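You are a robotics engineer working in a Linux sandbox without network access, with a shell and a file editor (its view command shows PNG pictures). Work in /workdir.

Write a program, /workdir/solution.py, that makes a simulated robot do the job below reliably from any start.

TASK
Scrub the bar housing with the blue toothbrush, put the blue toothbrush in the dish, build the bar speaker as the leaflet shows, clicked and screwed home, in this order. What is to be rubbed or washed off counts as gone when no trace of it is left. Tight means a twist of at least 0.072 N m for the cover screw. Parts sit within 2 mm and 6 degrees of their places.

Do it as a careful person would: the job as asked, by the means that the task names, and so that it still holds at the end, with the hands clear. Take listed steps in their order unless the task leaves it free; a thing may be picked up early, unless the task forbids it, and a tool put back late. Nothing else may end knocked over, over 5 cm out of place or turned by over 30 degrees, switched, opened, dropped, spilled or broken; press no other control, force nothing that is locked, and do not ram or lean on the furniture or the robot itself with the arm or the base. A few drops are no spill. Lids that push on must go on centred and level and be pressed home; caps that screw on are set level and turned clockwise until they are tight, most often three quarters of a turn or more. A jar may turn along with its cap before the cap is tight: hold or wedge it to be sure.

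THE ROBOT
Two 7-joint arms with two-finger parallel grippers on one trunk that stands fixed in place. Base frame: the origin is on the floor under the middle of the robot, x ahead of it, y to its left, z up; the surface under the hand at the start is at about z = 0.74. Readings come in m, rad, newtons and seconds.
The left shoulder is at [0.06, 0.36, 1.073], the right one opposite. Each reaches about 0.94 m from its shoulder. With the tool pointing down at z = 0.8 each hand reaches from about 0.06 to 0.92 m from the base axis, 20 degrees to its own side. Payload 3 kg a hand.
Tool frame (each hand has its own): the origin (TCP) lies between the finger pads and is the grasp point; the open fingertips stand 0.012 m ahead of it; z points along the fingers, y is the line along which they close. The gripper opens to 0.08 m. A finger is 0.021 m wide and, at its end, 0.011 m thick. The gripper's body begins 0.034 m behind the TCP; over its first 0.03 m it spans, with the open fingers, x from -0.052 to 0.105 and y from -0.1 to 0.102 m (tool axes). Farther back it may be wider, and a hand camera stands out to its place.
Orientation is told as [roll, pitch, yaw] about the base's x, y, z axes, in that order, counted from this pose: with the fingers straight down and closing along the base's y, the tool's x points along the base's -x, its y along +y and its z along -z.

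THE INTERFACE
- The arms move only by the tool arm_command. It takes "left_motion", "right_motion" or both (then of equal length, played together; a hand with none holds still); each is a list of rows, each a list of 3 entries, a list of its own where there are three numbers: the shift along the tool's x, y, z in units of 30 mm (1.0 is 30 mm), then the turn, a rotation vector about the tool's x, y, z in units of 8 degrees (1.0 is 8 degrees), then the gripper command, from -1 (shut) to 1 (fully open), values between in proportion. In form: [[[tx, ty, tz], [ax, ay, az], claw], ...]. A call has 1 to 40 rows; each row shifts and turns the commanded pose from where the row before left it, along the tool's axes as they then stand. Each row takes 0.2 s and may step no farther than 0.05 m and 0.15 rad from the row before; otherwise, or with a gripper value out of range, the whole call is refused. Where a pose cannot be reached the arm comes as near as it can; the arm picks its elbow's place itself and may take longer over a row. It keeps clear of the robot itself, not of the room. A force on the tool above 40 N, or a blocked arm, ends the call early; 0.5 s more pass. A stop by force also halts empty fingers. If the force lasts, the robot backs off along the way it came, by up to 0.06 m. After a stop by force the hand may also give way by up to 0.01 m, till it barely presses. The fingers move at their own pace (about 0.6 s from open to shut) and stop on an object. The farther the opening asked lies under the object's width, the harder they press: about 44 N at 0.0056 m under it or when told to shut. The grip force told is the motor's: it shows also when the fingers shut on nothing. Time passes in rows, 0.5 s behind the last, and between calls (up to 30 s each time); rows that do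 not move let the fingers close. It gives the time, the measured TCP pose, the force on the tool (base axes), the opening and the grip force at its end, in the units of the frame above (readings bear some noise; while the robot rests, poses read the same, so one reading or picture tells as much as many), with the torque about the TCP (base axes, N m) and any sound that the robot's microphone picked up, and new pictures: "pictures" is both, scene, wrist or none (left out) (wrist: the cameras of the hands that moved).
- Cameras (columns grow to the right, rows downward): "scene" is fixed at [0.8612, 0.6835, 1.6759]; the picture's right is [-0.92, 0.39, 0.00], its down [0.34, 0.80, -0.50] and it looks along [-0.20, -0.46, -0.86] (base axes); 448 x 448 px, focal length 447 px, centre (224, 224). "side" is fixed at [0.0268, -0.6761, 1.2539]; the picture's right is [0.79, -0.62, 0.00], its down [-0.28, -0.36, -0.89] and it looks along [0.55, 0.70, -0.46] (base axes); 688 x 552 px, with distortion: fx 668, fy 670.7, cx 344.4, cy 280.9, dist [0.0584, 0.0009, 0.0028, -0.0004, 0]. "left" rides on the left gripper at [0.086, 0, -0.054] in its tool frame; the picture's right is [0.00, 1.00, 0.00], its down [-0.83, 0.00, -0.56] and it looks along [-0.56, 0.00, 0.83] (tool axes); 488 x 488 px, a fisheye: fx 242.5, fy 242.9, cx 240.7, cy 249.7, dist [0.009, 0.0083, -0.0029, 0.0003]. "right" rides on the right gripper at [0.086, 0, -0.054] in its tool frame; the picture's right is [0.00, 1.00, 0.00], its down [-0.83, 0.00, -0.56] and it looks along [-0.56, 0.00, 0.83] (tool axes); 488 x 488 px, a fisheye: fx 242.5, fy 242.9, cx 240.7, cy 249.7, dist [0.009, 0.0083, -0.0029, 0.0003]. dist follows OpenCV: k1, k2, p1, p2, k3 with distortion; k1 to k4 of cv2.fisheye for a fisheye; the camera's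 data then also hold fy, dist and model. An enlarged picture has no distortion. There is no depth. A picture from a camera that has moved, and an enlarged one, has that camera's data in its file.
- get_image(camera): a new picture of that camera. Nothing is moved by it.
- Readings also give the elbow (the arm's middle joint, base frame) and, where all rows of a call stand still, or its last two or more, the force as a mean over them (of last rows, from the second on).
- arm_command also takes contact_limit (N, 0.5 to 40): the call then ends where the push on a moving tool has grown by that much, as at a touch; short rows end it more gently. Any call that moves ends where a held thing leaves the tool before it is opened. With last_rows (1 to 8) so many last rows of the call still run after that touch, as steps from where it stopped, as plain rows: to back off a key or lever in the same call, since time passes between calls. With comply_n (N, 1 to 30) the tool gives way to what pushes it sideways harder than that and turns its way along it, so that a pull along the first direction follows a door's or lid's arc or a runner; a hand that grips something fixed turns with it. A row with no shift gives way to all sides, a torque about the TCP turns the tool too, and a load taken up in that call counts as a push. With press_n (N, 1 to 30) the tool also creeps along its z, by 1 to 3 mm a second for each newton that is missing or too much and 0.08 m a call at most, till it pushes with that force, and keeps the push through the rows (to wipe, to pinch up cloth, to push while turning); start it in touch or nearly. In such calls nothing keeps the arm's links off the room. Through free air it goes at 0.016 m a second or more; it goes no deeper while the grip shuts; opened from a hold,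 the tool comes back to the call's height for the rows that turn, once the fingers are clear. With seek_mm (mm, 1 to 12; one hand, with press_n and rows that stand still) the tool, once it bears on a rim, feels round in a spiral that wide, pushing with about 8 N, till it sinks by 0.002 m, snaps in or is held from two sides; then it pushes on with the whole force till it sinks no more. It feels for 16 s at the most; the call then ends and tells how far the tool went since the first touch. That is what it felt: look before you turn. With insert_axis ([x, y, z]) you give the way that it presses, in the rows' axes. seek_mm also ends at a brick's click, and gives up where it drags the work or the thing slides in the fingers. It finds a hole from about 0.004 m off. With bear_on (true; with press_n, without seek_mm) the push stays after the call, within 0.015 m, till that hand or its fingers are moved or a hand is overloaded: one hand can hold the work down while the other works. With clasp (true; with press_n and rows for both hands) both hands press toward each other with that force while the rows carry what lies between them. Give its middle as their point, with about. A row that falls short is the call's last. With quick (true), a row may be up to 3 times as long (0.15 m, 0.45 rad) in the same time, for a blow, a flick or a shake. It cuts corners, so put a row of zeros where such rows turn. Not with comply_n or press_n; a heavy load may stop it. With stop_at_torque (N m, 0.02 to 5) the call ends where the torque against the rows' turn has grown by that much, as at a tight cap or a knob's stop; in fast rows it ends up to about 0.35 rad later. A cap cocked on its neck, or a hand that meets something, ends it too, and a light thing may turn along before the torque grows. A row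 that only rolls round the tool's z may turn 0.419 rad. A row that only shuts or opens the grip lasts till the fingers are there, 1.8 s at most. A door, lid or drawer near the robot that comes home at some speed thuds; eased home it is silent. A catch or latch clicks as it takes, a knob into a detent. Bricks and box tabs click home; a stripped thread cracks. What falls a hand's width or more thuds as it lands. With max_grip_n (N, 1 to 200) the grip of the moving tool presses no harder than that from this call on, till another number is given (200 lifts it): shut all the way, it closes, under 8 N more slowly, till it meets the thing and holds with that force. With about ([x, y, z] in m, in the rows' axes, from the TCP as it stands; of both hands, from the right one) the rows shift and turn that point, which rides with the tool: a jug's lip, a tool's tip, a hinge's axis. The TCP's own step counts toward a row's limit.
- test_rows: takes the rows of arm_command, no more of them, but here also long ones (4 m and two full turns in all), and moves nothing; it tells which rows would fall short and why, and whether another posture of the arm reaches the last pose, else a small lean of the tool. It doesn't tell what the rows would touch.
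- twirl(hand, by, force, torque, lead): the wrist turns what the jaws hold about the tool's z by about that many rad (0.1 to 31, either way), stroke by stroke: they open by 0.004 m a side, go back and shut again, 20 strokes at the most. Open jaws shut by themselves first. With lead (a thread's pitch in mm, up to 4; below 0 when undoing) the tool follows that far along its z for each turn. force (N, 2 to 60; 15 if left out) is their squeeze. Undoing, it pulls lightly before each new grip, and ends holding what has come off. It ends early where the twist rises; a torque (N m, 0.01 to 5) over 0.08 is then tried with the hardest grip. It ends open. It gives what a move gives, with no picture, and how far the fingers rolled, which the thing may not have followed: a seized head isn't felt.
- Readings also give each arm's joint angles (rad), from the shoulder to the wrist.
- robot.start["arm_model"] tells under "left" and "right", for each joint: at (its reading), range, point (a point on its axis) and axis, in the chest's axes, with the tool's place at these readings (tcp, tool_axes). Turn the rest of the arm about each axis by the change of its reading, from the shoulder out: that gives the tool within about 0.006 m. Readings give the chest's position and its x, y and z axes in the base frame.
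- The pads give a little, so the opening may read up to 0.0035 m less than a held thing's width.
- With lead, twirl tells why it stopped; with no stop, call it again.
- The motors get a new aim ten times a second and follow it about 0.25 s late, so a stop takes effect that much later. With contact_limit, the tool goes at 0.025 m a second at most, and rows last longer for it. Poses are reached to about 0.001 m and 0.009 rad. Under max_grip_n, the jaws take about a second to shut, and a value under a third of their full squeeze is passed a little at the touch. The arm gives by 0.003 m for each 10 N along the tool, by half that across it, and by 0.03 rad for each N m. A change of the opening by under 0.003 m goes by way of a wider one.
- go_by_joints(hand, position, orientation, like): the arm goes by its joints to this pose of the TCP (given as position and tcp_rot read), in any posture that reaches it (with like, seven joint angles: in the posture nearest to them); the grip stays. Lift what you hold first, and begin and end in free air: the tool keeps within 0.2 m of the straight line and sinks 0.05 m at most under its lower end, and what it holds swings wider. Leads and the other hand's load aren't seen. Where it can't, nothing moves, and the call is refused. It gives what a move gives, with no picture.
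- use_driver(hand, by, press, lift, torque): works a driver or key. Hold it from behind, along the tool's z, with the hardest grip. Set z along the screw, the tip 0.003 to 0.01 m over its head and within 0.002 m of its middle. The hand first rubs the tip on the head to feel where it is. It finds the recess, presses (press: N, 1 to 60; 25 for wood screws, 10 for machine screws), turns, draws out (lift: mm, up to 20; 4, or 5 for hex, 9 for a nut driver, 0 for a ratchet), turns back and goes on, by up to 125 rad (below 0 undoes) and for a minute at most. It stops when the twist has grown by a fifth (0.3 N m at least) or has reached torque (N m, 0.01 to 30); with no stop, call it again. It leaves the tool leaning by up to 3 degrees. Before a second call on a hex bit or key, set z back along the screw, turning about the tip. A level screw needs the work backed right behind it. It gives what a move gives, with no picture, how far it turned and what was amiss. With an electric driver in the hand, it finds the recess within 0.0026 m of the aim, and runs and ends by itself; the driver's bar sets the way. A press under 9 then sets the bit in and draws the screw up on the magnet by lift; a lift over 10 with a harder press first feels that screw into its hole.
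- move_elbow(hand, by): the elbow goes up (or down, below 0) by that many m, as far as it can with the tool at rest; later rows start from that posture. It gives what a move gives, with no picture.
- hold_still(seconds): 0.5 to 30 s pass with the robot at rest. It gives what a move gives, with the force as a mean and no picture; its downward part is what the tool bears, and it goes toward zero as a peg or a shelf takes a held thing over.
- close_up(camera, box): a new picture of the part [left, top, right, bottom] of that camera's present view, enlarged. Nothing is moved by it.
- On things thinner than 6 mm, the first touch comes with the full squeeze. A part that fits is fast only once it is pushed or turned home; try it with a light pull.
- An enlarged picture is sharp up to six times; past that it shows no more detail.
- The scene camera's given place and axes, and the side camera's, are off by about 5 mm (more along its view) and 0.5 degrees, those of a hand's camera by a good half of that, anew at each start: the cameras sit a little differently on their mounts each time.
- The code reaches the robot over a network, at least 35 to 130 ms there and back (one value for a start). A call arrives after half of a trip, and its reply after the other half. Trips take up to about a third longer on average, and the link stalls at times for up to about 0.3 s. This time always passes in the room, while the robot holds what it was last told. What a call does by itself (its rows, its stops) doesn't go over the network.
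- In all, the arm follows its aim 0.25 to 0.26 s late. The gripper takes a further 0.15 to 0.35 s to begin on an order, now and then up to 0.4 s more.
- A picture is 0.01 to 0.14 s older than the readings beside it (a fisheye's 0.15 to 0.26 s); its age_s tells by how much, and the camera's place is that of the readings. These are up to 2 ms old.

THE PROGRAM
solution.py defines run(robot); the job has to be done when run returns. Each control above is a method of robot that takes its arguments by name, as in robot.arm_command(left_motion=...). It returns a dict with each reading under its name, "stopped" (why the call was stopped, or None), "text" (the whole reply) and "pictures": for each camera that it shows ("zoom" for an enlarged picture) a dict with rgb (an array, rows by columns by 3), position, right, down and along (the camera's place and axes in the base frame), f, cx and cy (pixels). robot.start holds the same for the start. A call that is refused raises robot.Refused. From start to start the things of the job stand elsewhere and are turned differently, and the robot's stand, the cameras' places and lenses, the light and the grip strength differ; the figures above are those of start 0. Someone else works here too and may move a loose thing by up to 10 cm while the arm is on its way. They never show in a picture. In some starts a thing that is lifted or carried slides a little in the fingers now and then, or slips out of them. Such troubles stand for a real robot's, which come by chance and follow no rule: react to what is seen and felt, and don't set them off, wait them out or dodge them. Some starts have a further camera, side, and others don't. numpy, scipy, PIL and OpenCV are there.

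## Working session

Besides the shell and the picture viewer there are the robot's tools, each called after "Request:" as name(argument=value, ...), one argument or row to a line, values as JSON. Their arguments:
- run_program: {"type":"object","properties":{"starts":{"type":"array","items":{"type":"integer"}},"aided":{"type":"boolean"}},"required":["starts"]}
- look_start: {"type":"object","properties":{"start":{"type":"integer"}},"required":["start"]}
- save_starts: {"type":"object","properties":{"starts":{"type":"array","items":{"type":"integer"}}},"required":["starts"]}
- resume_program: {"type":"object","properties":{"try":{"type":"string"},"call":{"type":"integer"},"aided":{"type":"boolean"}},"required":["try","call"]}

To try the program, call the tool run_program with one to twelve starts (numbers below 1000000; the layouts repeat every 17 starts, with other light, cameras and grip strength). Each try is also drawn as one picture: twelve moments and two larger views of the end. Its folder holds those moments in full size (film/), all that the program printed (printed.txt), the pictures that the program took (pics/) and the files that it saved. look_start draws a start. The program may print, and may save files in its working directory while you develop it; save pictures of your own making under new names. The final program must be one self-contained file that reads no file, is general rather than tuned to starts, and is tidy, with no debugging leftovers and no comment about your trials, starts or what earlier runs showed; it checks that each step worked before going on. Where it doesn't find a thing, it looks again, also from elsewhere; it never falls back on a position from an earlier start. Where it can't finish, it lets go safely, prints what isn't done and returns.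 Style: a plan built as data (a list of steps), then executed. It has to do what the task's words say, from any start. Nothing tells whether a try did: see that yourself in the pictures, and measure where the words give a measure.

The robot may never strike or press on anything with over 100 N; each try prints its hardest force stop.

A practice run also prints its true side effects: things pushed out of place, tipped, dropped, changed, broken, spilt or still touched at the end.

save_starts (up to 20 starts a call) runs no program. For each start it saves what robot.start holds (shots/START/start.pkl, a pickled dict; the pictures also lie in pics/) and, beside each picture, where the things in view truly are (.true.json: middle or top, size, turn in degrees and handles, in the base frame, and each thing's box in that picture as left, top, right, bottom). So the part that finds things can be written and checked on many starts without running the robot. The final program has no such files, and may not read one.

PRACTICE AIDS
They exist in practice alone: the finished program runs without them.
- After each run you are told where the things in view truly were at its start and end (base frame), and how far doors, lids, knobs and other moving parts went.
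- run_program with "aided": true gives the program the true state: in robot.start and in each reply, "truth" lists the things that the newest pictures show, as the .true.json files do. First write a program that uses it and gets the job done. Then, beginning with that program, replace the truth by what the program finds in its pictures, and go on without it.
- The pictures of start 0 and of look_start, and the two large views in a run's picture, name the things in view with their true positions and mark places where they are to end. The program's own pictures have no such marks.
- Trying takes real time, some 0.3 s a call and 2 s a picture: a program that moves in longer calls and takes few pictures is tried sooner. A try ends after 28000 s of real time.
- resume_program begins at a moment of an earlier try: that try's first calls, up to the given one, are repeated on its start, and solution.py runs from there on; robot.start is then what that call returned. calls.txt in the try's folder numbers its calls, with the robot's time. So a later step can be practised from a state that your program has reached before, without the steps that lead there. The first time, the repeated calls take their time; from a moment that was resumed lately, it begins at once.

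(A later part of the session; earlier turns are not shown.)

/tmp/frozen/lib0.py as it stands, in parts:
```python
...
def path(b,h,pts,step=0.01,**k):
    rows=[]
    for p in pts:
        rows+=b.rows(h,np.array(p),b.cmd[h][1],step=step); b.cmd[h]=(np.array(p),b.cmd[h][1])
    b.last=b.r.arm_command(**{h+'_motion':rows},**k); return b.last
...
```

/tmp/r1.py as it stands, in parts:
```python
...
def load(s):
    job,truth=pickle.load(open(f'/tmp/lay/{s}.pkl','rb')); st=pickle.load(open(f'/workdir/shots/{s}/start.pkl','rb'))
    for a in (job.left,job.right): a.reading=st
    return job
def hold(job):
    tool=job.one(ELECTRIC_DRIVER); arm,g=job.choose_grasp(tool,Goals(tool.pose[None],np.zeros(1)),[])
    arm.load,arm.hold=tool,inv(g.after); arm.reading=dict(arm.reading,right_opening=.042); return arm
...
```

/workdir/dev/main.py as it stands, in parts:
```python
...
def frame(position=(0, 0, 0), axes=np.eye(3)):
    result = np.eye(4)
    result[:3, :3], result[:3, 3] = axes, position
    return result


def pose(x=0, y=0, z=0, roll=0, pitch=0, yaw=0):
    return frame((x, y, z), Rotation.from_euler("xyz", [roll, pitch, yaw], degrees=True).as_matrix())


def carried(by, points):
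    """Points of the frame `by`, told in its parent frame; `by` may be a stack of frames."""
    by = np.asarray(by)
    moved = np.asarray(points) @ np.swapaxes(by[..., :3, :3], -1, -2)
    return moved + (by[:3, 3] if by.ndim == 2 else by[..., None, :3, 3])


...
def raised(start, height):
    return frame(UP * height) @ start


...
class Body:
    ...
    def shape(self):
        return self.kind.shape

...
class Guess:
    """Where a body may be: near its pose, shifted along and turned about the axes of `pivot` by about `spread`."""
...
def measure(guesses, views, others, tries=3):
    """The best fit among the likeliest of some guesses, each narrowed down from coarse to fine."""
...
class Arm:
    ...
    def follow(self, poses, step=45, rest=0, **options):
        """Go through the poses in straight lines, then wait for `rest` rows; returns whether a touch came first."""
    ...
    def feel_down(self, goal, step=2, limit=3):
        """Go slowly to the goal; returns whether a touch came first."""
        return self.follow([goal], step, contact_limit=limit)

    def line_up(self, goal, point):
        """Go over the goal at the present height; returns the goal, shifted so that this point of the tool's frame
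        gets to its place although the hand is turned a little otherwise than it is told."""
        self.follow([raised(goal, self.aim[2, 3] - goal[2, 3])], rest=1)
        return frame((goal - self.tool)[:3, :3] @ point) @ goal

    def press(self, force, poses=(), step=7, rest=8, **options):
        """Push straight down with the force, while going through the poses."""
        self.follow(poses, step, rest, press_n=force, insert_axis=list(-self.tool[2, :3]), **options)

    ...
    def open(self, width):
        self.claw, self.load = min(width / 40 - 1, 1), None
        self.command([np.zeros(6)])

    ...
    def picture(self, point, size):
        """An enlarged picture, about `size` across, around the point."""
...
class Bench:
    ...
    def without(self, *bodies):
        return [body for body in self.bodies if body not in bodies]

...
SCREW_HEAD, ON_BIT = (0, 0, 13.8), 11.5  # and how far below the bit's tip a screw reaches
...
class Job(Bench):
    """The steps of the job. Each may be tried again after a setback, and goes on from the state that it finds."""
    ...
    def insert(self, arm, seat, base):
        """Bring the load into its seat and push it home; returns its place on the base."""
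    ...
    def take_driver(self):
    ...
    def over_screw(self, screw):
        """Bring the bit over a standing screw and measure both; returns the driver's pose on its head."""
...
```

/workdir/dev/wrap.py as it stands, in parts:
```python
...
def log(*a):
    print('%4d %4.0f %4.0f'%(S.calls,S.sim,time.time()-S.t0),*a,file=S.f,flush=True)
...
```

```bash
cd /workdir; cat src/2_things.py; cat dev/go dev/multi; cat solution.py; cat dev/wrap*.py 2>/dev/null | head -150; ls dev
```

```text
# ---------------------------------------------------------------------------------------------------------------------
# The things. Each stands upright on z = 0 of its frame, turned as it belongs in the housing, whose length is along y.

# Ranges of red and blue against green and of brightness, as logarithms, with the mat's own taken off.
COLOURS = {
    "mat": [(-0.04, 0.05), (-0.04, 0.04), (-1.3, 0.5)],
    "tan": [(0.27, 0.44), (-0.54, -0.28), (-1.2, 0.3)],
    "dark": [(0.09, 0.25), (-0.16, -0.04), (-3.0, -0.55)],
    "grey": [(0.11, 0.18), (-0.12, -0.06), (-1.0, 0.05)],
    "white": [(0.10, 0.20), (-0.22, -0.09), (-0.4, 0.9)],
    "steel": [(0.07, 0.19), (-0.17, -0.04), (-1.0, 0.9)],
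    "red": [(0.5, 1.7), (-0.35, 0.0), (-2.2, 0.2)],
    "green": [(-0.7, 0.0), (-0.66, -0.2), (-1.7, 0.2)],
    "purple": [(0.24, 0.7), (0.18, 0.8), (-1.5, 0.3)],
    "blue": [(-0.7, -0.03), (0.14, 0.8), (-1.7, 0.2)],
    "yellow": [(0.3, 0.5), (-1.5, -0.75), (-1.4, 0.2)],
}
SIGNS = (-1, 1)
QUARTERS = list(product(SIGNS, SIGNS))
ALONG_X, ALONG_Y, ANY_YAW = (90, 270), (0, 180), tuple(range(0, 360, 15))
SKEWS = (0, 12, -12, 24, -24, 36, -36)


@dataclass(eq=False)
class Grip:
    """How the pads take a thing from above: over which points, with which yaws, and how far down, best first."""
    tops: tuple
    width: float
    yaws: tuple
    bites: tuple
    tilts: tuple = (0, 10, -10, 20, -20, 30, -30, 38, -38, 45, -45, 51, -51)
    force: float = 200
    skews: tuple = (0,)  # errors of yaw that the pads put right by turning the thing
    lying: np.ndarray = field(default_factory=pose)  # how the thing is turned for all this


@dataclass(eq=False)
class Kind:
    name: str
    shape: Shape
    turns: int = 1  # how many times in a full turn about its z it is the same; 24 stands for round
    grips: tuple = ()  # the best first
    rests: tuple = (pose(),)  # the ways in which it may lie
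    least: float = 0.3  # the quality that a fit must have
    swing: float = None  # the most that it is turned, if only one of its ways round counts
    lookalikes: tuple = ()  # yaws at which it looks nearly the same


@dataclass(eq=False)
class Body:
    kind: Kind
    pose: np.ndarray
    views: tuple = ()  # the pictures that showed it where it now is

    @property
    def shape(self):
        return self.kind.shape

    @property
    def middle(self):
        return carried(self.pose, self.shape.middle)

    @property
    def corners(self):
        return carried(self.pose, self.shape.corners)

    def gap(self, points):
        return self.shape.gap(carried(inv(self.pose), points))

    def hides(self, points, eye):
        back = inv(self.pose)
        return self.shape.hides(carried(back, points), carried(back, eye))


SCREW_PLACES = [(38.5 * i, 181 * j) for i, j in QUARTERS]
BOARD_PINS = [(0, -29), (-19, 29), (19, 29)]
NEST_PLATE, FLOOR, RIM = 7.2, 12.5, 35.0


def housing_shape():
    pieces = [block((47.8, 199.7), (9, FLOOR), "dark", lined=False), line(oblong((45.4, 197.3), FLOOR)),
              line(oblong((47.8, 199.7), RIM)), line(oblong((45.4, 197.3), RIM)),
              drum(20.7, (FLOOR, 19), "dark"), *(line(circle(radius, 19)) for radius in (18.7, 12.4, 10.5))]
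    for side in SIGNS:
        pieces += [block((1.2, 199.7), (9, RIM), "dark", (46.6 * side, 0), lined=False),
                   block((47.8, 1.2), (9, RIM), "dark", (0, 198.5 * side), lined=False),
                   drum(7.5, (FLOOR, 22.5), "dark", (0, 181 * side), 6.7), line(circle(5.45, 22.5, (0, 181 * side))),
                   block((1.25, 12), (11, 21), "dark", (34.15 * side, 56))]
    for i, j in QUARTERS:
        post = (0, 118 * j + 36 * i)
        rib = [circle(radius, 24.4, span=(25, 65)) * (i, j, 1) for radius in (31.1, 33)]
        pieces += [drum(4.9, (11, 30.8), "dark", post), drum(2.45, (30.8, 39), "dark", post),
                   block((5.85, 1.25), (11, 21), "dark", (29.55 * i, 56 + 13.3 * j))]
        for seat in (np.array([0, 118 * side, 0]) for side in SIGNS):
            pieces += [Solid(np.vstack([*rib, *(arc * (1, 1, 0.5) for arc in rib)]) + seat, "dark", lined=False),
                       line(np.vstack([rib[0], rib[1][::-1], rib[0][:1]]) + seat)]
    for at in SCREW_PLACES:
        pieces += [drum(5.45, (11, RIM), "dark", at), line(circle(2.65, RIM, at))]
    for at in BOARD_PINS:
        pieces += [drum(3.3, (11, 25.6), "dark", at), drum(1.55, (25.6, 31.2), "dark", at)]
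    return Shape(*pieces)


def driver_shape():
    window = np.vstack([circle(25.15, 8.5, span=(-25, 25)), circle(19.6, 10.6, span=(-25, 25))[::-1]])
    windows = [carried(pose(yaw=yaw), window) for yaw in (0, 90, 180, 270)]
    return Shape(drum(28.95, (2.95, 3.15), "white"), drum(24.9, (0, 8.2), "steel", lined=False),
                 drum(25, (8.2, 10.4), "steel", top_radius=19.3, lined=False),
                 *(Solid(np.vstack([corners, corners - 0.2 * UP]), "dark") for corners in windows),
                 drum(17.95, (10.4, 16.3), "steel", lined=False), drum(17.95, (16.3, 23.6), "dark", lined=False),
                 drum(16.65, (23.6, 25.85), "white"), block((1.2, 9.2), (10.8, 16.85), "white", (22.8, 0)))


def brush_shape():
    """The brush lies along y with its head at -y and its bristles down; its axis is at z = 12."""
    profile = [(-62, 2.7, 2.3), (-42, 2.7, 2.4), (-20, 4.2, 3.5), (2, 6.4, 5.4), (16, 6.3, 5.4), (28, 5.6, 4.6),
               (58, 6.6, 5.6), (78, 6.3, 5.4), (88, 4.8, 4.0), (95.5, 1.5, 1.2)]
    rings = [circle(1, 0)[:, [0, 2, 1]] * (wide, 0, high) + (0, y, 12) for y, wide, high in profile]
    head = [(side * x, y, z) for side in SIGNS for z in (9.6, 14.2)
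            for x, y in [(2.7, -61), (6.2, -69), (6.2, -89.5), (3.7, -93.5)]]
    return Shape(*(Solid(np.vstack(pair), "blue" if k in (3, 6) else "white", lined=False)
                   for k, pair in enumerate(zip(rings, rings[1:]))),
                 Solid(head, "white"), block((5, 11.5), (0, 9.6), "steel", (0, -80)))


def electric_driver_shape():
    """The bit's tip is at z = 0."""
    arm = [(5.1, 1.15), (1.15, 1.15), (1.15, 5.1)]
    cross = [(i * x, j * y, 220) for i, j in [(1, 1), (-1, 1), (-1, -1), (1, -1)] for x, y in arm[::i * j]]
    panel = oblong((13.2, 36.6), 0, (0, 152.6))[:, [0, 2, 1]]
    return Shape(pillow((20.65, 20.65), (112, 220), 5, "blue"), line(cross + cross[:1]),
                 *(line(panel + (0, 20.7 * side, 0), (0, side, 0)) for side in SIGNS),
                 Solid(np.vstack([circle(14.2, 112), circle(14.2, 93), circle(7, 86)]), "dark"),
                 Solid(np.vstack([circle(3.3, 86), circle(3.3, 7), circle(0.8, 0)]), lined=False),
                 block((9, 4), (98.2, 106.2), "red", (-22, 0)))


HOUSING = Kind("housing", housing_shape(), least=0.2)
NEST = Kind("nest", Shape(
    block((67.8, 221.8), (0, 7.2), "tan"), *(block((8, 149.7), (7.2, 21.4), "tan", (57.7 * side, 0)) for side in SIGNS),
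    *(block((29.7, 9), (7.2, 21.4), "tan", (0, 210.9 * side)) for side in SIGNS),
    *(drum(3.5, (7.2, 8.6), "steel", (52 * i, 210 * j)) for i, j in QUARTERS)))
FULL_NEST = Kind("housing in its nest", Shape(
    *NEST.shape.solids, block((47.8, 199.7), (7.2, RIM), "dark", lined=False), line(oblong((47.8, 199.7), RIM))), 2)
BATTERY = Kind("battery", Shape(pillow((31.8, 11), (0, 18), 3, "purple")), 2,
               [Grip([(x, 0, 15) for x in (0, 16, -16, 22, -22)], 22, ALONG_Y, (8, 6, 4), skews=SKEWS),
                Grip([(0, 0, 15)], 63.6, ALONG_X, (8, 6, 4))])
GASKET = Kind("gasket", Shape(
    *(Solid(np.vstack([circle(radius, z, span=(start, start + 20)) for radius in (23.9, 29) for z in (0, 5)]), "grey",
            lined=False) for start in range(0, 360, 20)),
    *(line(circle(radius, z)) for radius in (23.5, 29) for z in (0, 5))), 24, [Grip([(0, 0, 5)], 58, ANY_YAW, (4.2,))])
DRIVER = Kind("driver", driver_shape(), 1, [Grip([(0, 0, 22.8)], 36, ANY_YAW, (8, 6))], lookalikes=(0, 90, 180, 270))
BOARD = Kind("main board", Shape(
    block((25, 35), (0, 1.6), "green"), block((8, 9.75), (1.6, 14.8), "steel", (-9.1, 10)),
    block((5.1, 9.55), (1.6, 9), "white", (11, -8)), line(oblong((2.05, 6.6), 9, (11, -8))),
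    *(line(circle(radius, 1.6, at)) for at in BOARD_PINS for radius in (2, 3.15))), 1,
    [Grip([(-9.1, 13, 14.8), (-9.1, 10, 14.8)], 16, ALONG_X, (9, 6.5, 4.5)),
     Grip([(-9.1, 10, 14.8)], 19.5, ALONG_Y, (9, 6.5, 4.5))])
PLUG = Kind("blue plug", Shape(block((5.95, 10.95), (6, 19.4), "blue"), block((1.8, 6), (0, 6), None),
                               block((3.9, 7), (19.4, 19.6), None)), 2,
            [Grip([(0, 0, 19.4)], 22, ALONG_Y, (10, 7), skews=SKEWS[:5]),
             Grip([(0, 0, 19.4)], 12, ALONG_X, (10, 7), skews=SKEWS[:5]),
             Grip([(0, 0, 17.8)], 22, ALONG_Y, (0.8,), tilts=(62, -62)),  # by a corner, to right it if it lies
             Grip([(9.7, 0, 6)], 19.4, ALONG_X, (10, 8), skews=SKEWS[:5], lying=pose(pitch=90))],
            rests=(pose(), pose(pitch=90), pose(roll=90)))
CLAMP = Kind("clamp", Shape(block((7.9, 43), (13.8, 21.8), "white"),
                            *(drum(6.1, (0, 13.8), "steel", (0, 36 * side)) for side in SIGNS)), 2,
             [Grip([(0, y, 21.8) for y in (0, 15, -15)], 16, ALONG_X, (7, 5), skews=SKEWS)])
TUBE = Kind("bass tube", Shape(drum(11.45, (0, 31), "red"), line(circle(9.5, 31))), 24,
            [Grip([(0, 0, 31)], 23, ANY_YAW, (12, 8))], rests=(pose(), pose(roll=90)))
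COVER = Kind("cover", Shape(
    block((47.9, 200), (4.3, 6.7), "dark"), block((27.85, 200), (6.7, 27.3), "dark"),
    block((15, 30), (27.3, 27.4), "white"), block((45, 197), (0, 4.3), None, lined=False),
    *(line(circle(3.4, 6.7, at)) for at in SCREW_PLACES), *(line(circle(4.4, 27.3, (0, 181 * side))) for side in SIGNS),
    *(line(oblong((17, 1.28), 27.3, (0, side * y))) for side in SIGNS for y in range(75, 146, 7))), 1,
    [Grip([(0, 0, 27.3)], 55.7, ALONG_X, (15, 11))], swing=90)
FOOT = Kind("rubber foot", Shape(
    Solid(np.vstack([circle(8.9, 5.9), circle(8.9, 13.9), circle(7.95, 15.1)]), "grey"),
    Solid(np.vstack([circle(3.9, 5.9), circle(3.9, 0.8), circle(2.8, 0)]), "grey")), 24,
    [Grip([(0, 0, 14.5)], 18, ANY_YAW, (7.5, 5.5, 3.5))], rests=(pose(), pose(roll=90), pose(roll=44)))
SCREW = Kind("screw", Shape(Solid(np.vstack([circle(4.45, 9.7), circle(4.45, 12.7), circle(3.6, 13.8)]), "steel"),
                            drum(2.45, (0, 9.7), "steel"), line(circle(2.9, 13.8))), 24,
             [Grip([(0, 0, 13.8)], 9, ANY_YAW, (5, 3.8), force=20)], rests=(pose(), pose(roll=79)))
BRUSH = Kind("toothbrush", brush_shape(), 1, [Grip([(0, 30, 16)], 12.5, (270,), (13,), tilts=(-12,)),
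                                              Grip([(0, 30, 16)], 12.5, (270,), (13, 10), tilts=(-4, 4))])
DISH = Kind("dish", Shape(
    block((32, 117), (0, 4), "white", corner=11, lined=False), line(oblong((35, 120), 16, corner=14)),
    *(block((2, 110), (0, 16), "white", (33 * side, 0), lined=False) for side in SIGNS),
    *(block((28, 2), (0, 16), "white", (0, 118 * side), lined=False) for side in SIGNS)), 2)
ELECTRIC_DRIVER = Kind("electric driver", electric_driver_shape(), 1,
                       [Grip([(0, 0, 220)], 41.3, ALONG_X, (41,), tilts=(0,))])
TOOL_BLOCK = Kind("tool block", Shape(block((35, 95), (0, 70), "tan"),
                                      *(line(circle(4.8, 70, (0, 42 * side))) for side in SIGNS)), 2, least=0.18)
DRIVER_HOLE = (0, 42, 6)  # where the electric driver's tip rests in the block
HAND_DRIVER = Kind("hand driver", Shape(Solid(np.vstack([circle(11, 84), circle(16, 175), circle(11, 191)]), "yellow"),
                                        drum(3.3, (0, 84), None)), 24)
LEAFLET = Kind("leaflet", Shape(Solid([(x, 210 * side, z) for side in SIGNS
                                       for x, z in [(0, 0), (150, 287), (150, 286), (0.5, 0)]], "white")),
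               least=0.2, swing=25)

PALM = Kind("palm", Shape(block((22, 103), (-112, -34), None), block((12, 16), (-80, -42), None, at=(-39, 0))))
FINGER = Kind("finger", Shape(
    block((9, 6), (-5.5, 12), None, at=(0, 6)),
    Solid([(x, y, z) for x in (-10.5, 10.5) for y, z in [(0, -5.5), (13, -5.5), (25, -21), (25, -34), (4, -34)]])))
MOUNT = frame((86, 0, -54), np.array([[0, 1, 0], [-0.8268, 0, -0.5625], [-0.5625, 0, 0.8268]]).T)
MOUNT_SPREAD = (2, 2, 4, 0.3, 0.3, 0.3)


def hand_bodies(tool, opening):
    return [Body(PALM, tool), *(Body(FINGER, tool @ pose(yaw=yaw) @ pose(y=opening / 2)) for yaw in (0, 180))]
#!/bin/bash
# go "wrap.run arguments": writes the dev stub ; go RUN STEP "more args": resume stub, prints try and call
bash /workdir/dev/build.sh
if [ $# -ge 2 ]; then d=$(ls -d /workdir/runs/$1*); f=$d/s$(printf %02d $2).pkl; a="state='$f',$3"
python3 -c "
import sys; sys.path.insert(0,'/workdir/dev'); import wrap,pickle; print('$(basename $d)','call',pickle.load(open('$f','rb'))[2])"
else a="$1"; python3 -c "import sys; sys.path.insert(0,'/workdir/dev'); import wrap"; fi
printf "import sys; sys.path.insert(0,'/workdir/dev')\nimport wrap\ndef run(robot): wrap.run(robot,$a)\n" > /workdir/solution.py
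#!/bin/bash
# multi "{start: dict(wrap.run arguments)}" : dev stub with arguments for each start
bash /workdir/dev/build.sh; python3 -c "import sys; sys.path.insert(0,'/workdir/dev'); import wrap"
cat > /workdir/solution.py <<F
import sys,os; sys.path.insert(0,'/workdir/dev')
import wrap
def run(robot):
    k=$1[int(os.getcwd().split('start')[-1])]
    for n,v in k.pop('set',{}).items(): setattr(wrap.main,n,v)
    wrap.run(robot,**k)
F
import sys; sys.path.insert(0,'/workdir/dev')
import x5,wrap
def run(robot): wrap.run(robot,state='/workdir/runs/054_start14/s19.pkl',last=19,cap=400)
"""development wrapper: logs, saves views and fits, pickles the state at each step for resuming"""
import sys,os,time,pickle,glob,traceback
os.environ['OMP_NUM_THREADS']='1'; os.environ['OPENBLAS_NUM_THREADS']='1'
sys.path.insert(0,'/workdir/dev')
import main
from main import *
cv2.setNumThreads(1)
np.set_printoptions(precision=1,suppress=True,linewidth=200)
KINDS={k.name:k for k in vars(main).values() if isinstance(k,Kind)}
def kind_named(n): return KINDS[n]
Kind.__reduce__=lambda k:(kind_named,(k.name,))
def _vs(v):
    d={k:x for k,x in v.__dict__.items() if k not in('tint','slopes','maps','rgb')}; d['rgb']=v.rgb.astype(np.uint8); return d
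def _vset(v,d): v.__dict__.update(d); v.rgb=v.rgb.astype(np.float32); v.maps={}
View.__getstate__=_vs; View.__setstate__=_vset
Arm.__getstate__=lambda a:{k:x for k,x in a.__dict__.items() if k not in('robot','reading')}
def xyz(T): return np.r_[T[:3,3]-[0,0,TABLE],Rotation.from_matrix(T[:3,:3]).as_euler('xyz',degrees=True)]
class S: cap=3400; calls=0; t0=time.time(); sim=0; n=0; truth=None; f=None; depth=0; job=None
def log(*a):
    print('%4d %4.0f %4.0f'%(S.calls,S.sim,time.time()-S.t0),*a,file=S.f,flush=True)
class Spy:
    def __init__(s,r): s.r=r; s.start=r.start; s.Refused=r.Refused
    def __getattr__(s,n):
        def f(**k):
            if time.time()-S.t0>S.cap: raise TimeoutError('cap')
            S.calls+=1; x=getattr(s.r,n)(**k); S.sim=x.get('time_s',S.sim)
            if x.get('truth'): S.truth=x['truth']
            h=k.get('hand') or ('left' if 'left_motion' in k else 'right' if 'right_motion' in k else None)
            extra=[l[:150] for l in x['text'].split('\n') if not l.startswith(('left_','right_','chest','time_s','stops so far')) and 'joints allow' not in l and 'changed by as much' not in l] if n!='close_up' else []
            if h: log('   .',n[:3],h[0],len(k.get(h+'_motion',[])),*['%s=%s'%(a[:5],b) for a,b in k.items() if a in('contact_limit','press_n','seek_mm')],np.array(x[h+'_position'])*1000-[0,0,740],np.degrees(x[h+'_tcp_rot']),'F',np.array(x[h+'_force']),'o%.1f'%(x[h+'_opening']*1000),'q%.0f,%.0f,%.0f'%tuple(np.degrees(x[h+'_joint angles'][:3])),'TOUCH' if 'as much' in (x['stopped'] or '') else '',*extra)
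            elif extra: log('   .',n,*extra)
            return x
        return f
def patch(owner,name,after=None,before=None):
    old=getattr(owner,name)
    def new(*a,**k):
        if before: before(*a,**k)
        r=old(*a,**k)
        if after: after(r,*a,**k)
        return r
    setattr(owner,name,new)
def saved(v,arm,*a,**k):
    S.n+=1; v.name='v%03d'%S.n; v.truth=S.truth; pickle.dump(v,open('v/%s.pkl'%v.name,'wb')); log('  pic',v.name,arm.name)
def fitted(f,guesses,views,others,*a,**k):
    if S.depth: return
    names=[v.name for v in views]
    log('  fit',f.body.kind.name,xyz(f.body.pose),'d',change_between(guesses[0].body.pose,f.body.pose),'e%.2f c%.2f o%.2f n%d'%(f.edges,f.colour,f.odds,f.seen),'' if f.good else 'BAD',*names[-3:])
    pickle.dump(([replace(g,body=replace(g.body,views=())) for g in guesses],names,[replace(b,views=()) for b in others],replace(f,body=replace(f.body,views=()))),open('v/f%04d_%s_%s.pkl'%(S.calls,names[-1] if names else '',f.body.kind.name.replace(' ','_')),'wb'))
def searching(*a,**k): S.depth+=1
def searched(fs,kind,views,area,others,*a,**k):
    S.depth-=1; log('  search',kind.name,*['| %s e%.2f c%.2f q%.2f'%(xyz(f.body.pose),f.edges,f.colour,f.quality) for f in fs[:6]],views[-1].name)
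    if fs and len(views)==1: pickle.dump(([],[views[0].name],[replace(b,views=()) for b in others],replace(fs[0],body=replace(fs[0].body,views=()))),open('v/f%04d_%s_%s.pkl'%(S.calls,views[0].name,kind.name.replace(' ','_')),'wb'))
def grasped(g,arm,body,*a,**k):
    log('  grasp',body.kind.name,arm.name,*(['none'] if g is None else [xyz(raised(g.before@DOWN,TABLE)),'open %.0f cost %.1f'%(g.opening,g.cost)]))
def truth_line(job):
    T={}
    for t in S.truth or []: T.setdefault(t['name'],[]).append(t)
    if 'bar housing' not in T: return
    h=T['bar housing'][0]; H=pose(h['centre'][0]*1000,h['centre'][1]*1000,TABLE,yaw=h['yaw']+90); out=[]
    for n,ts in T.items():
        for t in ts:
            if 'centre' in t and n!='bar housing':
                p=carried(inv(H),np.array(t['centre'])*1000)
                if abs(p[0])<48 and abs(p[1])<200 and n.split()[-1][:4] in job_name(): out.append('%s %s yaw %.0f tilt %s'%(n,p.round(0),t['yaw']+90,t['tilt']))
    if out: log('  truth',*out)
def job_name(): return S.step
def install():
    os.makedirs('v',exist_ok=True); S.f=open('log.txt','w')
    patch(Arm,'picture',saved); patch(main,'measure',fitted); patch(main,'search',searched,searching); patch(main,'best_grasp',grasped)
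    patch(Bench,'calibrate',lambda r,b,arm:log('  calib',arm.name,np.round(change_between(np.eye(4),inv(MOUNT)@arm.eye.mount),2).tolist(),xyz(b.mounted[0].pose)))
    patch(Job,'dirt',lambda r,*a:log('  dirt',len(r),*([r.min(0),r.max(0)] if len(r) else [])))
    patch(Job,'sits',lambda r,j,arm,part,base,place,*a:log('  sits',r,change_between(base.pose@place,part.pose),'clicked',arm.clicked))
    patch(Setback,'__init__',lambda r,e,*a:log('SETBACK',*a))
def run(robot,state=None,first=0,last=999,steps=None,go_on=False,cap=3400):
    S.cap=cap
    install(); spy=Spy(robot); main.print=lambda *a:None
    if state:
        job,first,S.calls,S.n=pickle.load(open(state,'rb')); r=spy.hold_still(seconds=.5)
        for a in (job.left,job.right): a.robot,a.reading=spy,r; a.aim=a.tool
        for f in glob.glob(os.path.dirname(state)+'/v/v*.pkl'):
            if int(f[-7:-4])<=S.n: os.symlink(os.path.realpath(f),'v/'+os.path.basename(f))
    else: job=Job(spy)
    S.job=job; fails=0
    for number,step in enumerate(PLAN):
        if number<first or number>last or (steps and number not in steps): continue
        pickle.dump((job,number,S.calls,S.n),open('s%02d.pkl'%number,'wb')); log('STEP',number,step[0])
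        S.step=step[0]
        try: ok=carry_out(job,*step); truth_line(job)
        except TimeoutError: print('time cap at',number); break
        except Exception: log(traceback.format_exc()); print(traceback.format_exc()[-600:]); ok=False
        if not ok:
            print('FAILED at',number,step[0])
            if number==0 or not go_on or (number>=23 and number<27 and fails): break
            fails+=number>=23
            if number<23 and (job.left.load or job.right.load) and not carry_out(job,*PLAN[-1]): break
    else: pickle.dump((job,min(last+1,number+1),S.calls,S.n),open('s%02d.pkl'%min(last+1,number+1),'wb'))
    print('calls',S.calls,'sim',S.sim,'real %.0f'%(time.time()-S.t0))
__pycache__
ba0.py
ba1.py
ba2.py
build.sh
check.py
ed.py
go
lay.py
layv.py
lg
lgm
lib0.py
main.py
meas.py
mont.py
mosaic.py
multi
plan.py
pv.py
sh.py
src_ctx8a
src_ctx9a
times.py
ts.py
viz.py
vt.py
wrap.py
x1.py
x2.py
x3.py
x4.py
x5.py
```

```bash
cd /workdir; cat dev/x5.py; ls runs | tail -12; dev/lgm 062 0 999 | tail -50
```

```text
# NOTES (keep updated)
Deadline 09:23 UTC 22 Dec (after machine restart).
import sys; sys.path.insert(0,'/workdir/dev')
import wrap
from wrap import *
def draw_up(self,screw):
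    arm=self.right; self.take_driver()
    for method in (0,1,2):
        goal=self.over_screw(screw)
        if method<2:
            tool=arm.line_up(goal@inv(arm.hold),arm.hold[:3,3]); arm.feel_down(raised(tool,-4),1.5)
            log('TIP',carried(arm.load.pose,(0,0,0))-goal[:3,3])
            if method==0: arm.press(8,rest=10)
            else: arm.press(4,[frame(p)@arm.aim for p in [*circle(2.5,0)[::2],(0,0,0)]],rest=3)
            log('TIP',carried(arm.load.pose,(0,0,0))-goal[:3,3])
            arm.picture(arm.load.pose[:3,3],70)
            arm.follow([raised(arm.aim,20)],2)
        else: self.run_driver(goal,by=1,press=6,lift=20)
        arm.picture(arm.load.pose[:3,3],70)
        s=self.inspect(screw,20); log('METHOD',method,'still there' if s else 'gone')
        if not s: self.on_bit=screw; return
        screw=s; screw.pose=frame(screw.middle*(1,1,0)+UP*TABLE)
    raise TimeoutError
Job.draw_up=draw_up
054_start14
054_start15
054_start3
054_start6
055_start15
056_start15
057_start15
058_start15
059_start15
060_start14
061_start14
062_start14
 137 303 53 . arm r 13 conta=6 [ 819.4 -317.6 211.4] [-0.2 0.2 90. ] F [ 1. 0.1 -3.2] o41.4 q3,47,1 
 139 305 56 pic v037 right
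 141 306 59 pic v038 right
 141 306 59 fit electric driver [ 820.3 -318.1 21.4 -0.3 -0.3 -0.3] d [ 0.3 -0.3 0.3 -0.2 -0.1 -0.3] e0.76 c0.59 o1.00 n2931 v037 v038
 141 306 59 fit screw [ 820.9 -318.2 0. 0.6 -0.1 -0. ] d [ 0.1 0.4 0. 0.6 -0.1 -0. ] e0.74 c0.70 o1.00 n317 v037
 142 308 61 . arm r 2 [ 821.2 -318.5 211.5] [ 0. -0.3 90.5] F [ 0.5 1.1 -3. ] o41.4 q2,47,1 
 143 310 64 . arm r 8 conta=3 [ 820.2 -319.9 203.2] [ 0. -0.2 90.5] F [ 0.1 -0.2 -2.4] o41.4 q2,47,1 TOUCH
 143 310 64 TIP [-0.4 -0.9 -0.9]
 144 313 67 . arm r 10 press=8 [ 820.2 -319.3 202.2] [-0.3 -0.3 90.5] F [ 0.4 -0.4 5. ] o41.4 q2,47,2 
 144 313 67 TIP [ 0.5 0.1 -1.8]
 146 314 71 pic v039 right
 147 317 74 . arm r 11 [ 820. -319.2 218.3] [ 0. -0.2 90.5] F [ 0.3 0.7 -3. ] o41.4 q2,46,2 
 149 319 77 pic v040 right
 150 322 81 . arm r 8 [ 801. -243.8 300.5] [ 0.6 7.9 105.1] F [ 0.9 1.1 -3.2] o41.4 q9,41,2 
 152 323 85 pic v041 right
 152 323 87 search screw | [ 820.5 -318.3 -0. 0. -0. -0. ] e0.62 c0.81 q0.54 v041
 152 323 87 METHOD 0 still there
 153 328 92 . arm r 4 [ 820.2 -318.7 276.4] [ 0.6 0.1 90.5] F [-0.3 0.2 -2.6] o41.4 q2,45,2 
 154 331 95 . arm r 13 conta=6 [ 820.2 -318.7 211.8] [ 0.6 0.1 90.5] F [ 0.2 -0.2 -2.7] o41.4 q2,47,2 
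 156 333 98 pic v042 right
 158 334 101 pic v043 right
 158 334 101 fit electric driver [ 818.6 -318.9 21.6 -0.2 0.5 0.2] d [-0.1 0.2 -0. 0.1 0. 0. ] e0.75 c0.59 o1.00 n2959 v042 v043
 158 334 102 fit screw [ 819.9 -317.6 0. 0.6 -0.2 -0. ] d [-0.6 0.7 0. 0.6 -0.2 0. ] e0.75 c0.68 o1.00 n301 v042
 159 336 103 . arm r 2 [ 820.2 -317.9 212. ] [ 0.6 0.1 90.5] F [-0.4 0.4 -3.6] o41.4 q2,47,2 
 160 338 105 . arm r 8 conta=3 [ 821.1 -318.2 202.2] [ 0.6 0.1 90.5] F [ 0. -0.4 -2.8] o41.4 q2,48,2 TOUCH
 160 338 105 TIP [-0.4 -0.5 -1.8]
 161 342 110 . arm r 14 press=4 [ 820.9 -317.9 202.1] [ 0.5 0.2 90.5] F [ 1.1 -0.4 1.9] o41.4 q2,48,3 
 161 342 110 TIP [-0.5 -0.6 -1.9]
 163 343 113 pic v044 right
 164 346 116 . arm r 11 [ 821.4 -318.2 219.9] [ 0.6 0.1 90.5] F [-0.4 -0.6 -3.3] o41.4 q2,47,3 
 166 348 119 pic v045 right
 167 350 122 . arm r 8 [ 802.2 -242.9 301.1] [ -0.1 7.9 104.7] F [-0.2 0.6 -3.4] o41.4 q9,41,3 
 169 352 125 pic v046 right
 169 352 127 search screw | [ 820.2 -318.2 -0. 0. -0. -0. ] e0.58 c0.83 q0.51 v046
 169 352 128 METHOD 1 still there
 170 357 132 . arm r 4 [ 818.7 -319.7 275.6] [ 0.2 0. 89.8] F [ 0.3 -0.3 -3.2] o41.4 q1,44,3 
 171 360 135 . arm r 13 conta=6 [ 820.9 -318.2 212.1] [ 0.1 0. 89.8] F [ 0. -0.1 -2.6] o41.4 q1,47,3 
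 173 362 138 pic v047 right
 175 363 141 pic v048 right
 175 363 141 fit electric driver [ 820.5 -317.7 21.8 0. 0.1 -0.5] d [ 0.1 0.2 0. 0.1 -0. 0.1] e0.76 c0.60 o1.00 n2930 v047 v048
 175 363 142 fit screw [ 819.8 -317.7 0. 0.6 -0.1 -0. ] d [-0.4 0.5 0. 0.6 -0.1 0. ] e0.73 c0.72 o1.00 n327 v047
 176 365 143 . arm r 2 [ 819.6 -317.6 212.3] [ 0.2 0. 89.8] F [ 1.3 -0.3 -2.9] o41.4 q1,47,3 
 177 366 144 . arm r 2 [ 819.7 -317.6 208.3] [ 0.2 0. 89.8] F [ 0.4 -0.6 -2.8] o41.4 q1,47,3 
 178 460 237 . use r 0 [ 821.6 -316.4 204.6] [ 0. 0.1 23.9] F [-0.5 0.2 -3.8] o41.4 q7,48,-6 turned: 0.0 stopped: the bit has found no recess
 179 461 239 . arm r 1 [ 821.6 -316.1 219.1] [ 0. 0.1 23.9] F [ 0.2 -0.4 -3.2] o41.4 q7,47,-6 
 181 463 242 pic v049 right
 182 467 246 . arm r 16 [ 800.4 -243.7 301.6] [ -0.1 7.9 104.5] F [-0.5 -0.1 -3.3] o41.4 q8,40,5 
 184 468 249 pic v050 right
 184 468 251 search screw | [ 820.8 -318.2 -0. 0. -0. -0. ] e0.65 c0.83 q0.57 v050
 184 468 251 METHOD 2 still there
```

```bash
cd /workdir; cat > /tmp/q.py <<'E'
import sys; sys.path.insert(0,'/workdir/dev')
import wrap,pickle,numpy as np,cv2
ims=[]
for r,n in [('062_start14',37),('062_start14',39),('062_start14',40),('062_start14',41),('062_start14',44),('062_start14',46)]:
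    v=pickle.load(open(f'/workdir/runs/{r}/v/v{n:03d}.pkl','rb')); im=v.rgb.astype(np.uint8)
    h,w=im.shape[:2]; c=im[h//2-h//6:h//2+h//6,w//2-w//6:w//2+w//6] if n in(41,46) else im[h//2-h//4:h//2+h//4,w//2-w//4:w//2+w//4]
    ims.append(cv2.resize(c,(420,420),interpolation=cv2.INTER_CUBIC))
cv2.imwrite('/tmp/a.png',np.vstack([np.hstack(ims[:3]),np.hstack(ims[3:])])[...,::-1])
E
python3 /tmp/q.py; grep -h "use" runs/053_start14/log.txt runs/054_start14/log.txt | cut -c1-220
```

```text
 132  395  895    . use r 0 [ 820.9 -315.5  203.3] [ 0.3 -0.1 76.1] F [-0.7 -0.4 -3.5] o41.9 q2,48,2  turned: 0.0 stopped: the bit has found no recess
 143  407  910    . use r 0 [ 819.7 -317.   203.9] [-0.4 -0.3 75.7] F [ 0.8 -0.8 -2.8] o41.8 q2,47,2  turned: 0.0 stopped: the bit has found no recess
```

View /tmp/a.png

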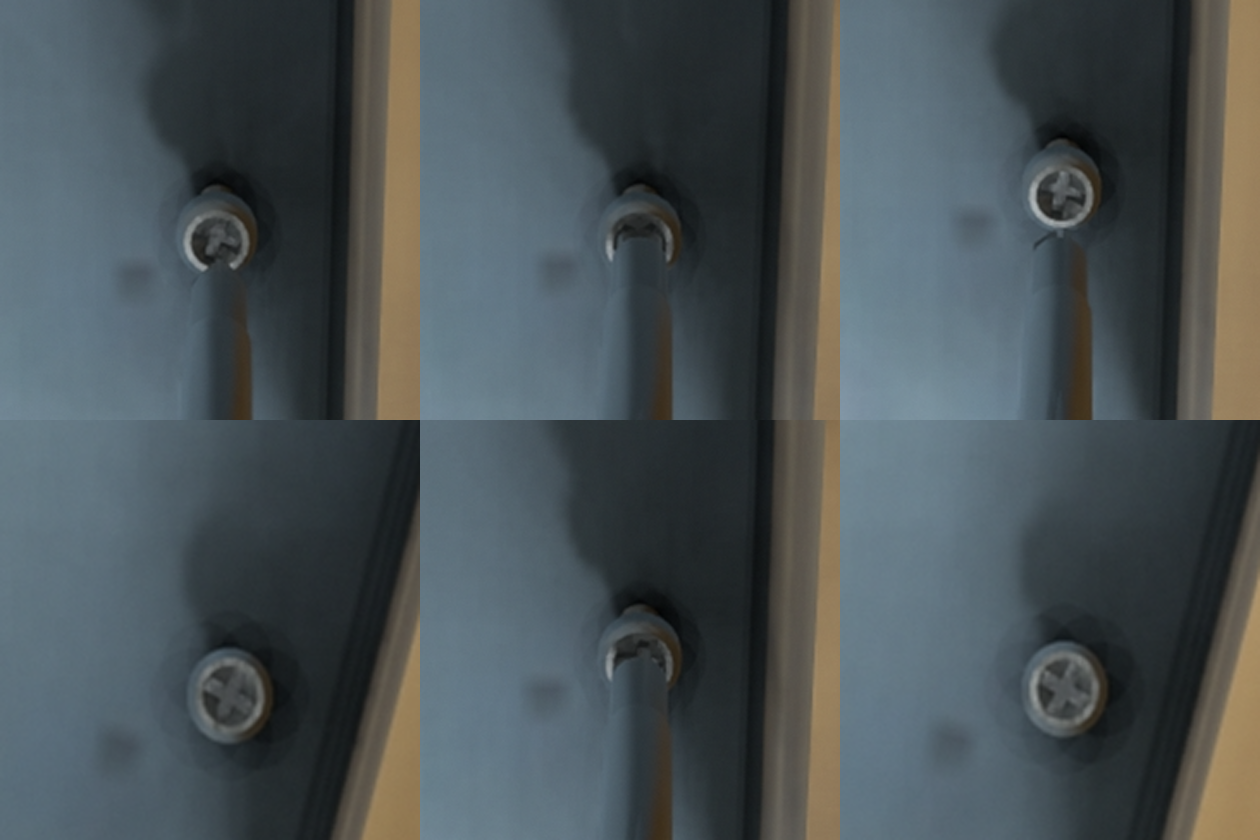

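```bash
cd /workdir; cat > dev/x5.py <<'E'
import sys; sys.path.insert(0,'/workdir/dev')
import wrap
from wrap import *
def draw_up(self,screw):
    arm=self.right; self.take_driver()
    goal=self.over_screw(screw)
    for yaw in (0,-15,-30,-45,-60,-75):
        g=goal@pose(yaw=yaw)
        arm.follow([raised(g,6)@inv(arm.hold)])
        tool=arm.line_up(g@inv(arm.hold),arm.hold[:3,3]); arm.feel_down(raised(tool,-5),1.5)
        log('TIP',carried(arm.load.pose,(0,0,0))-goal[:3,3])
        arm.press(6,rest=6)
        log('TIP',yaw,carried(arm.load.pose,(0,0,0))-goal[:3,3])
        arm.follow([raised(g,8)@inv(arm.hold)],3)
        v=arm.picture(goal[:3,3],70)
        fit=measure([Guess(screw,(1,1,0.1,2,2,0))],[v],self.without(screw))
        if fit.good: screw.pose=frame(fit.body.pose[:3,3]); goal[:3,3]=carried(fit.body.pose,SCREW_HEAD)
    raise TimeoutError
Job.draw_up=draw_up
E
cat solution.py
```

```text
import sys; sys.path.insert(0,'/workdir/dev')
import x5,wrap
def run(robot): wrap.run(robot,state='/workdir/runs/054_start14/s19.pkl',last=19,cap=400)
```

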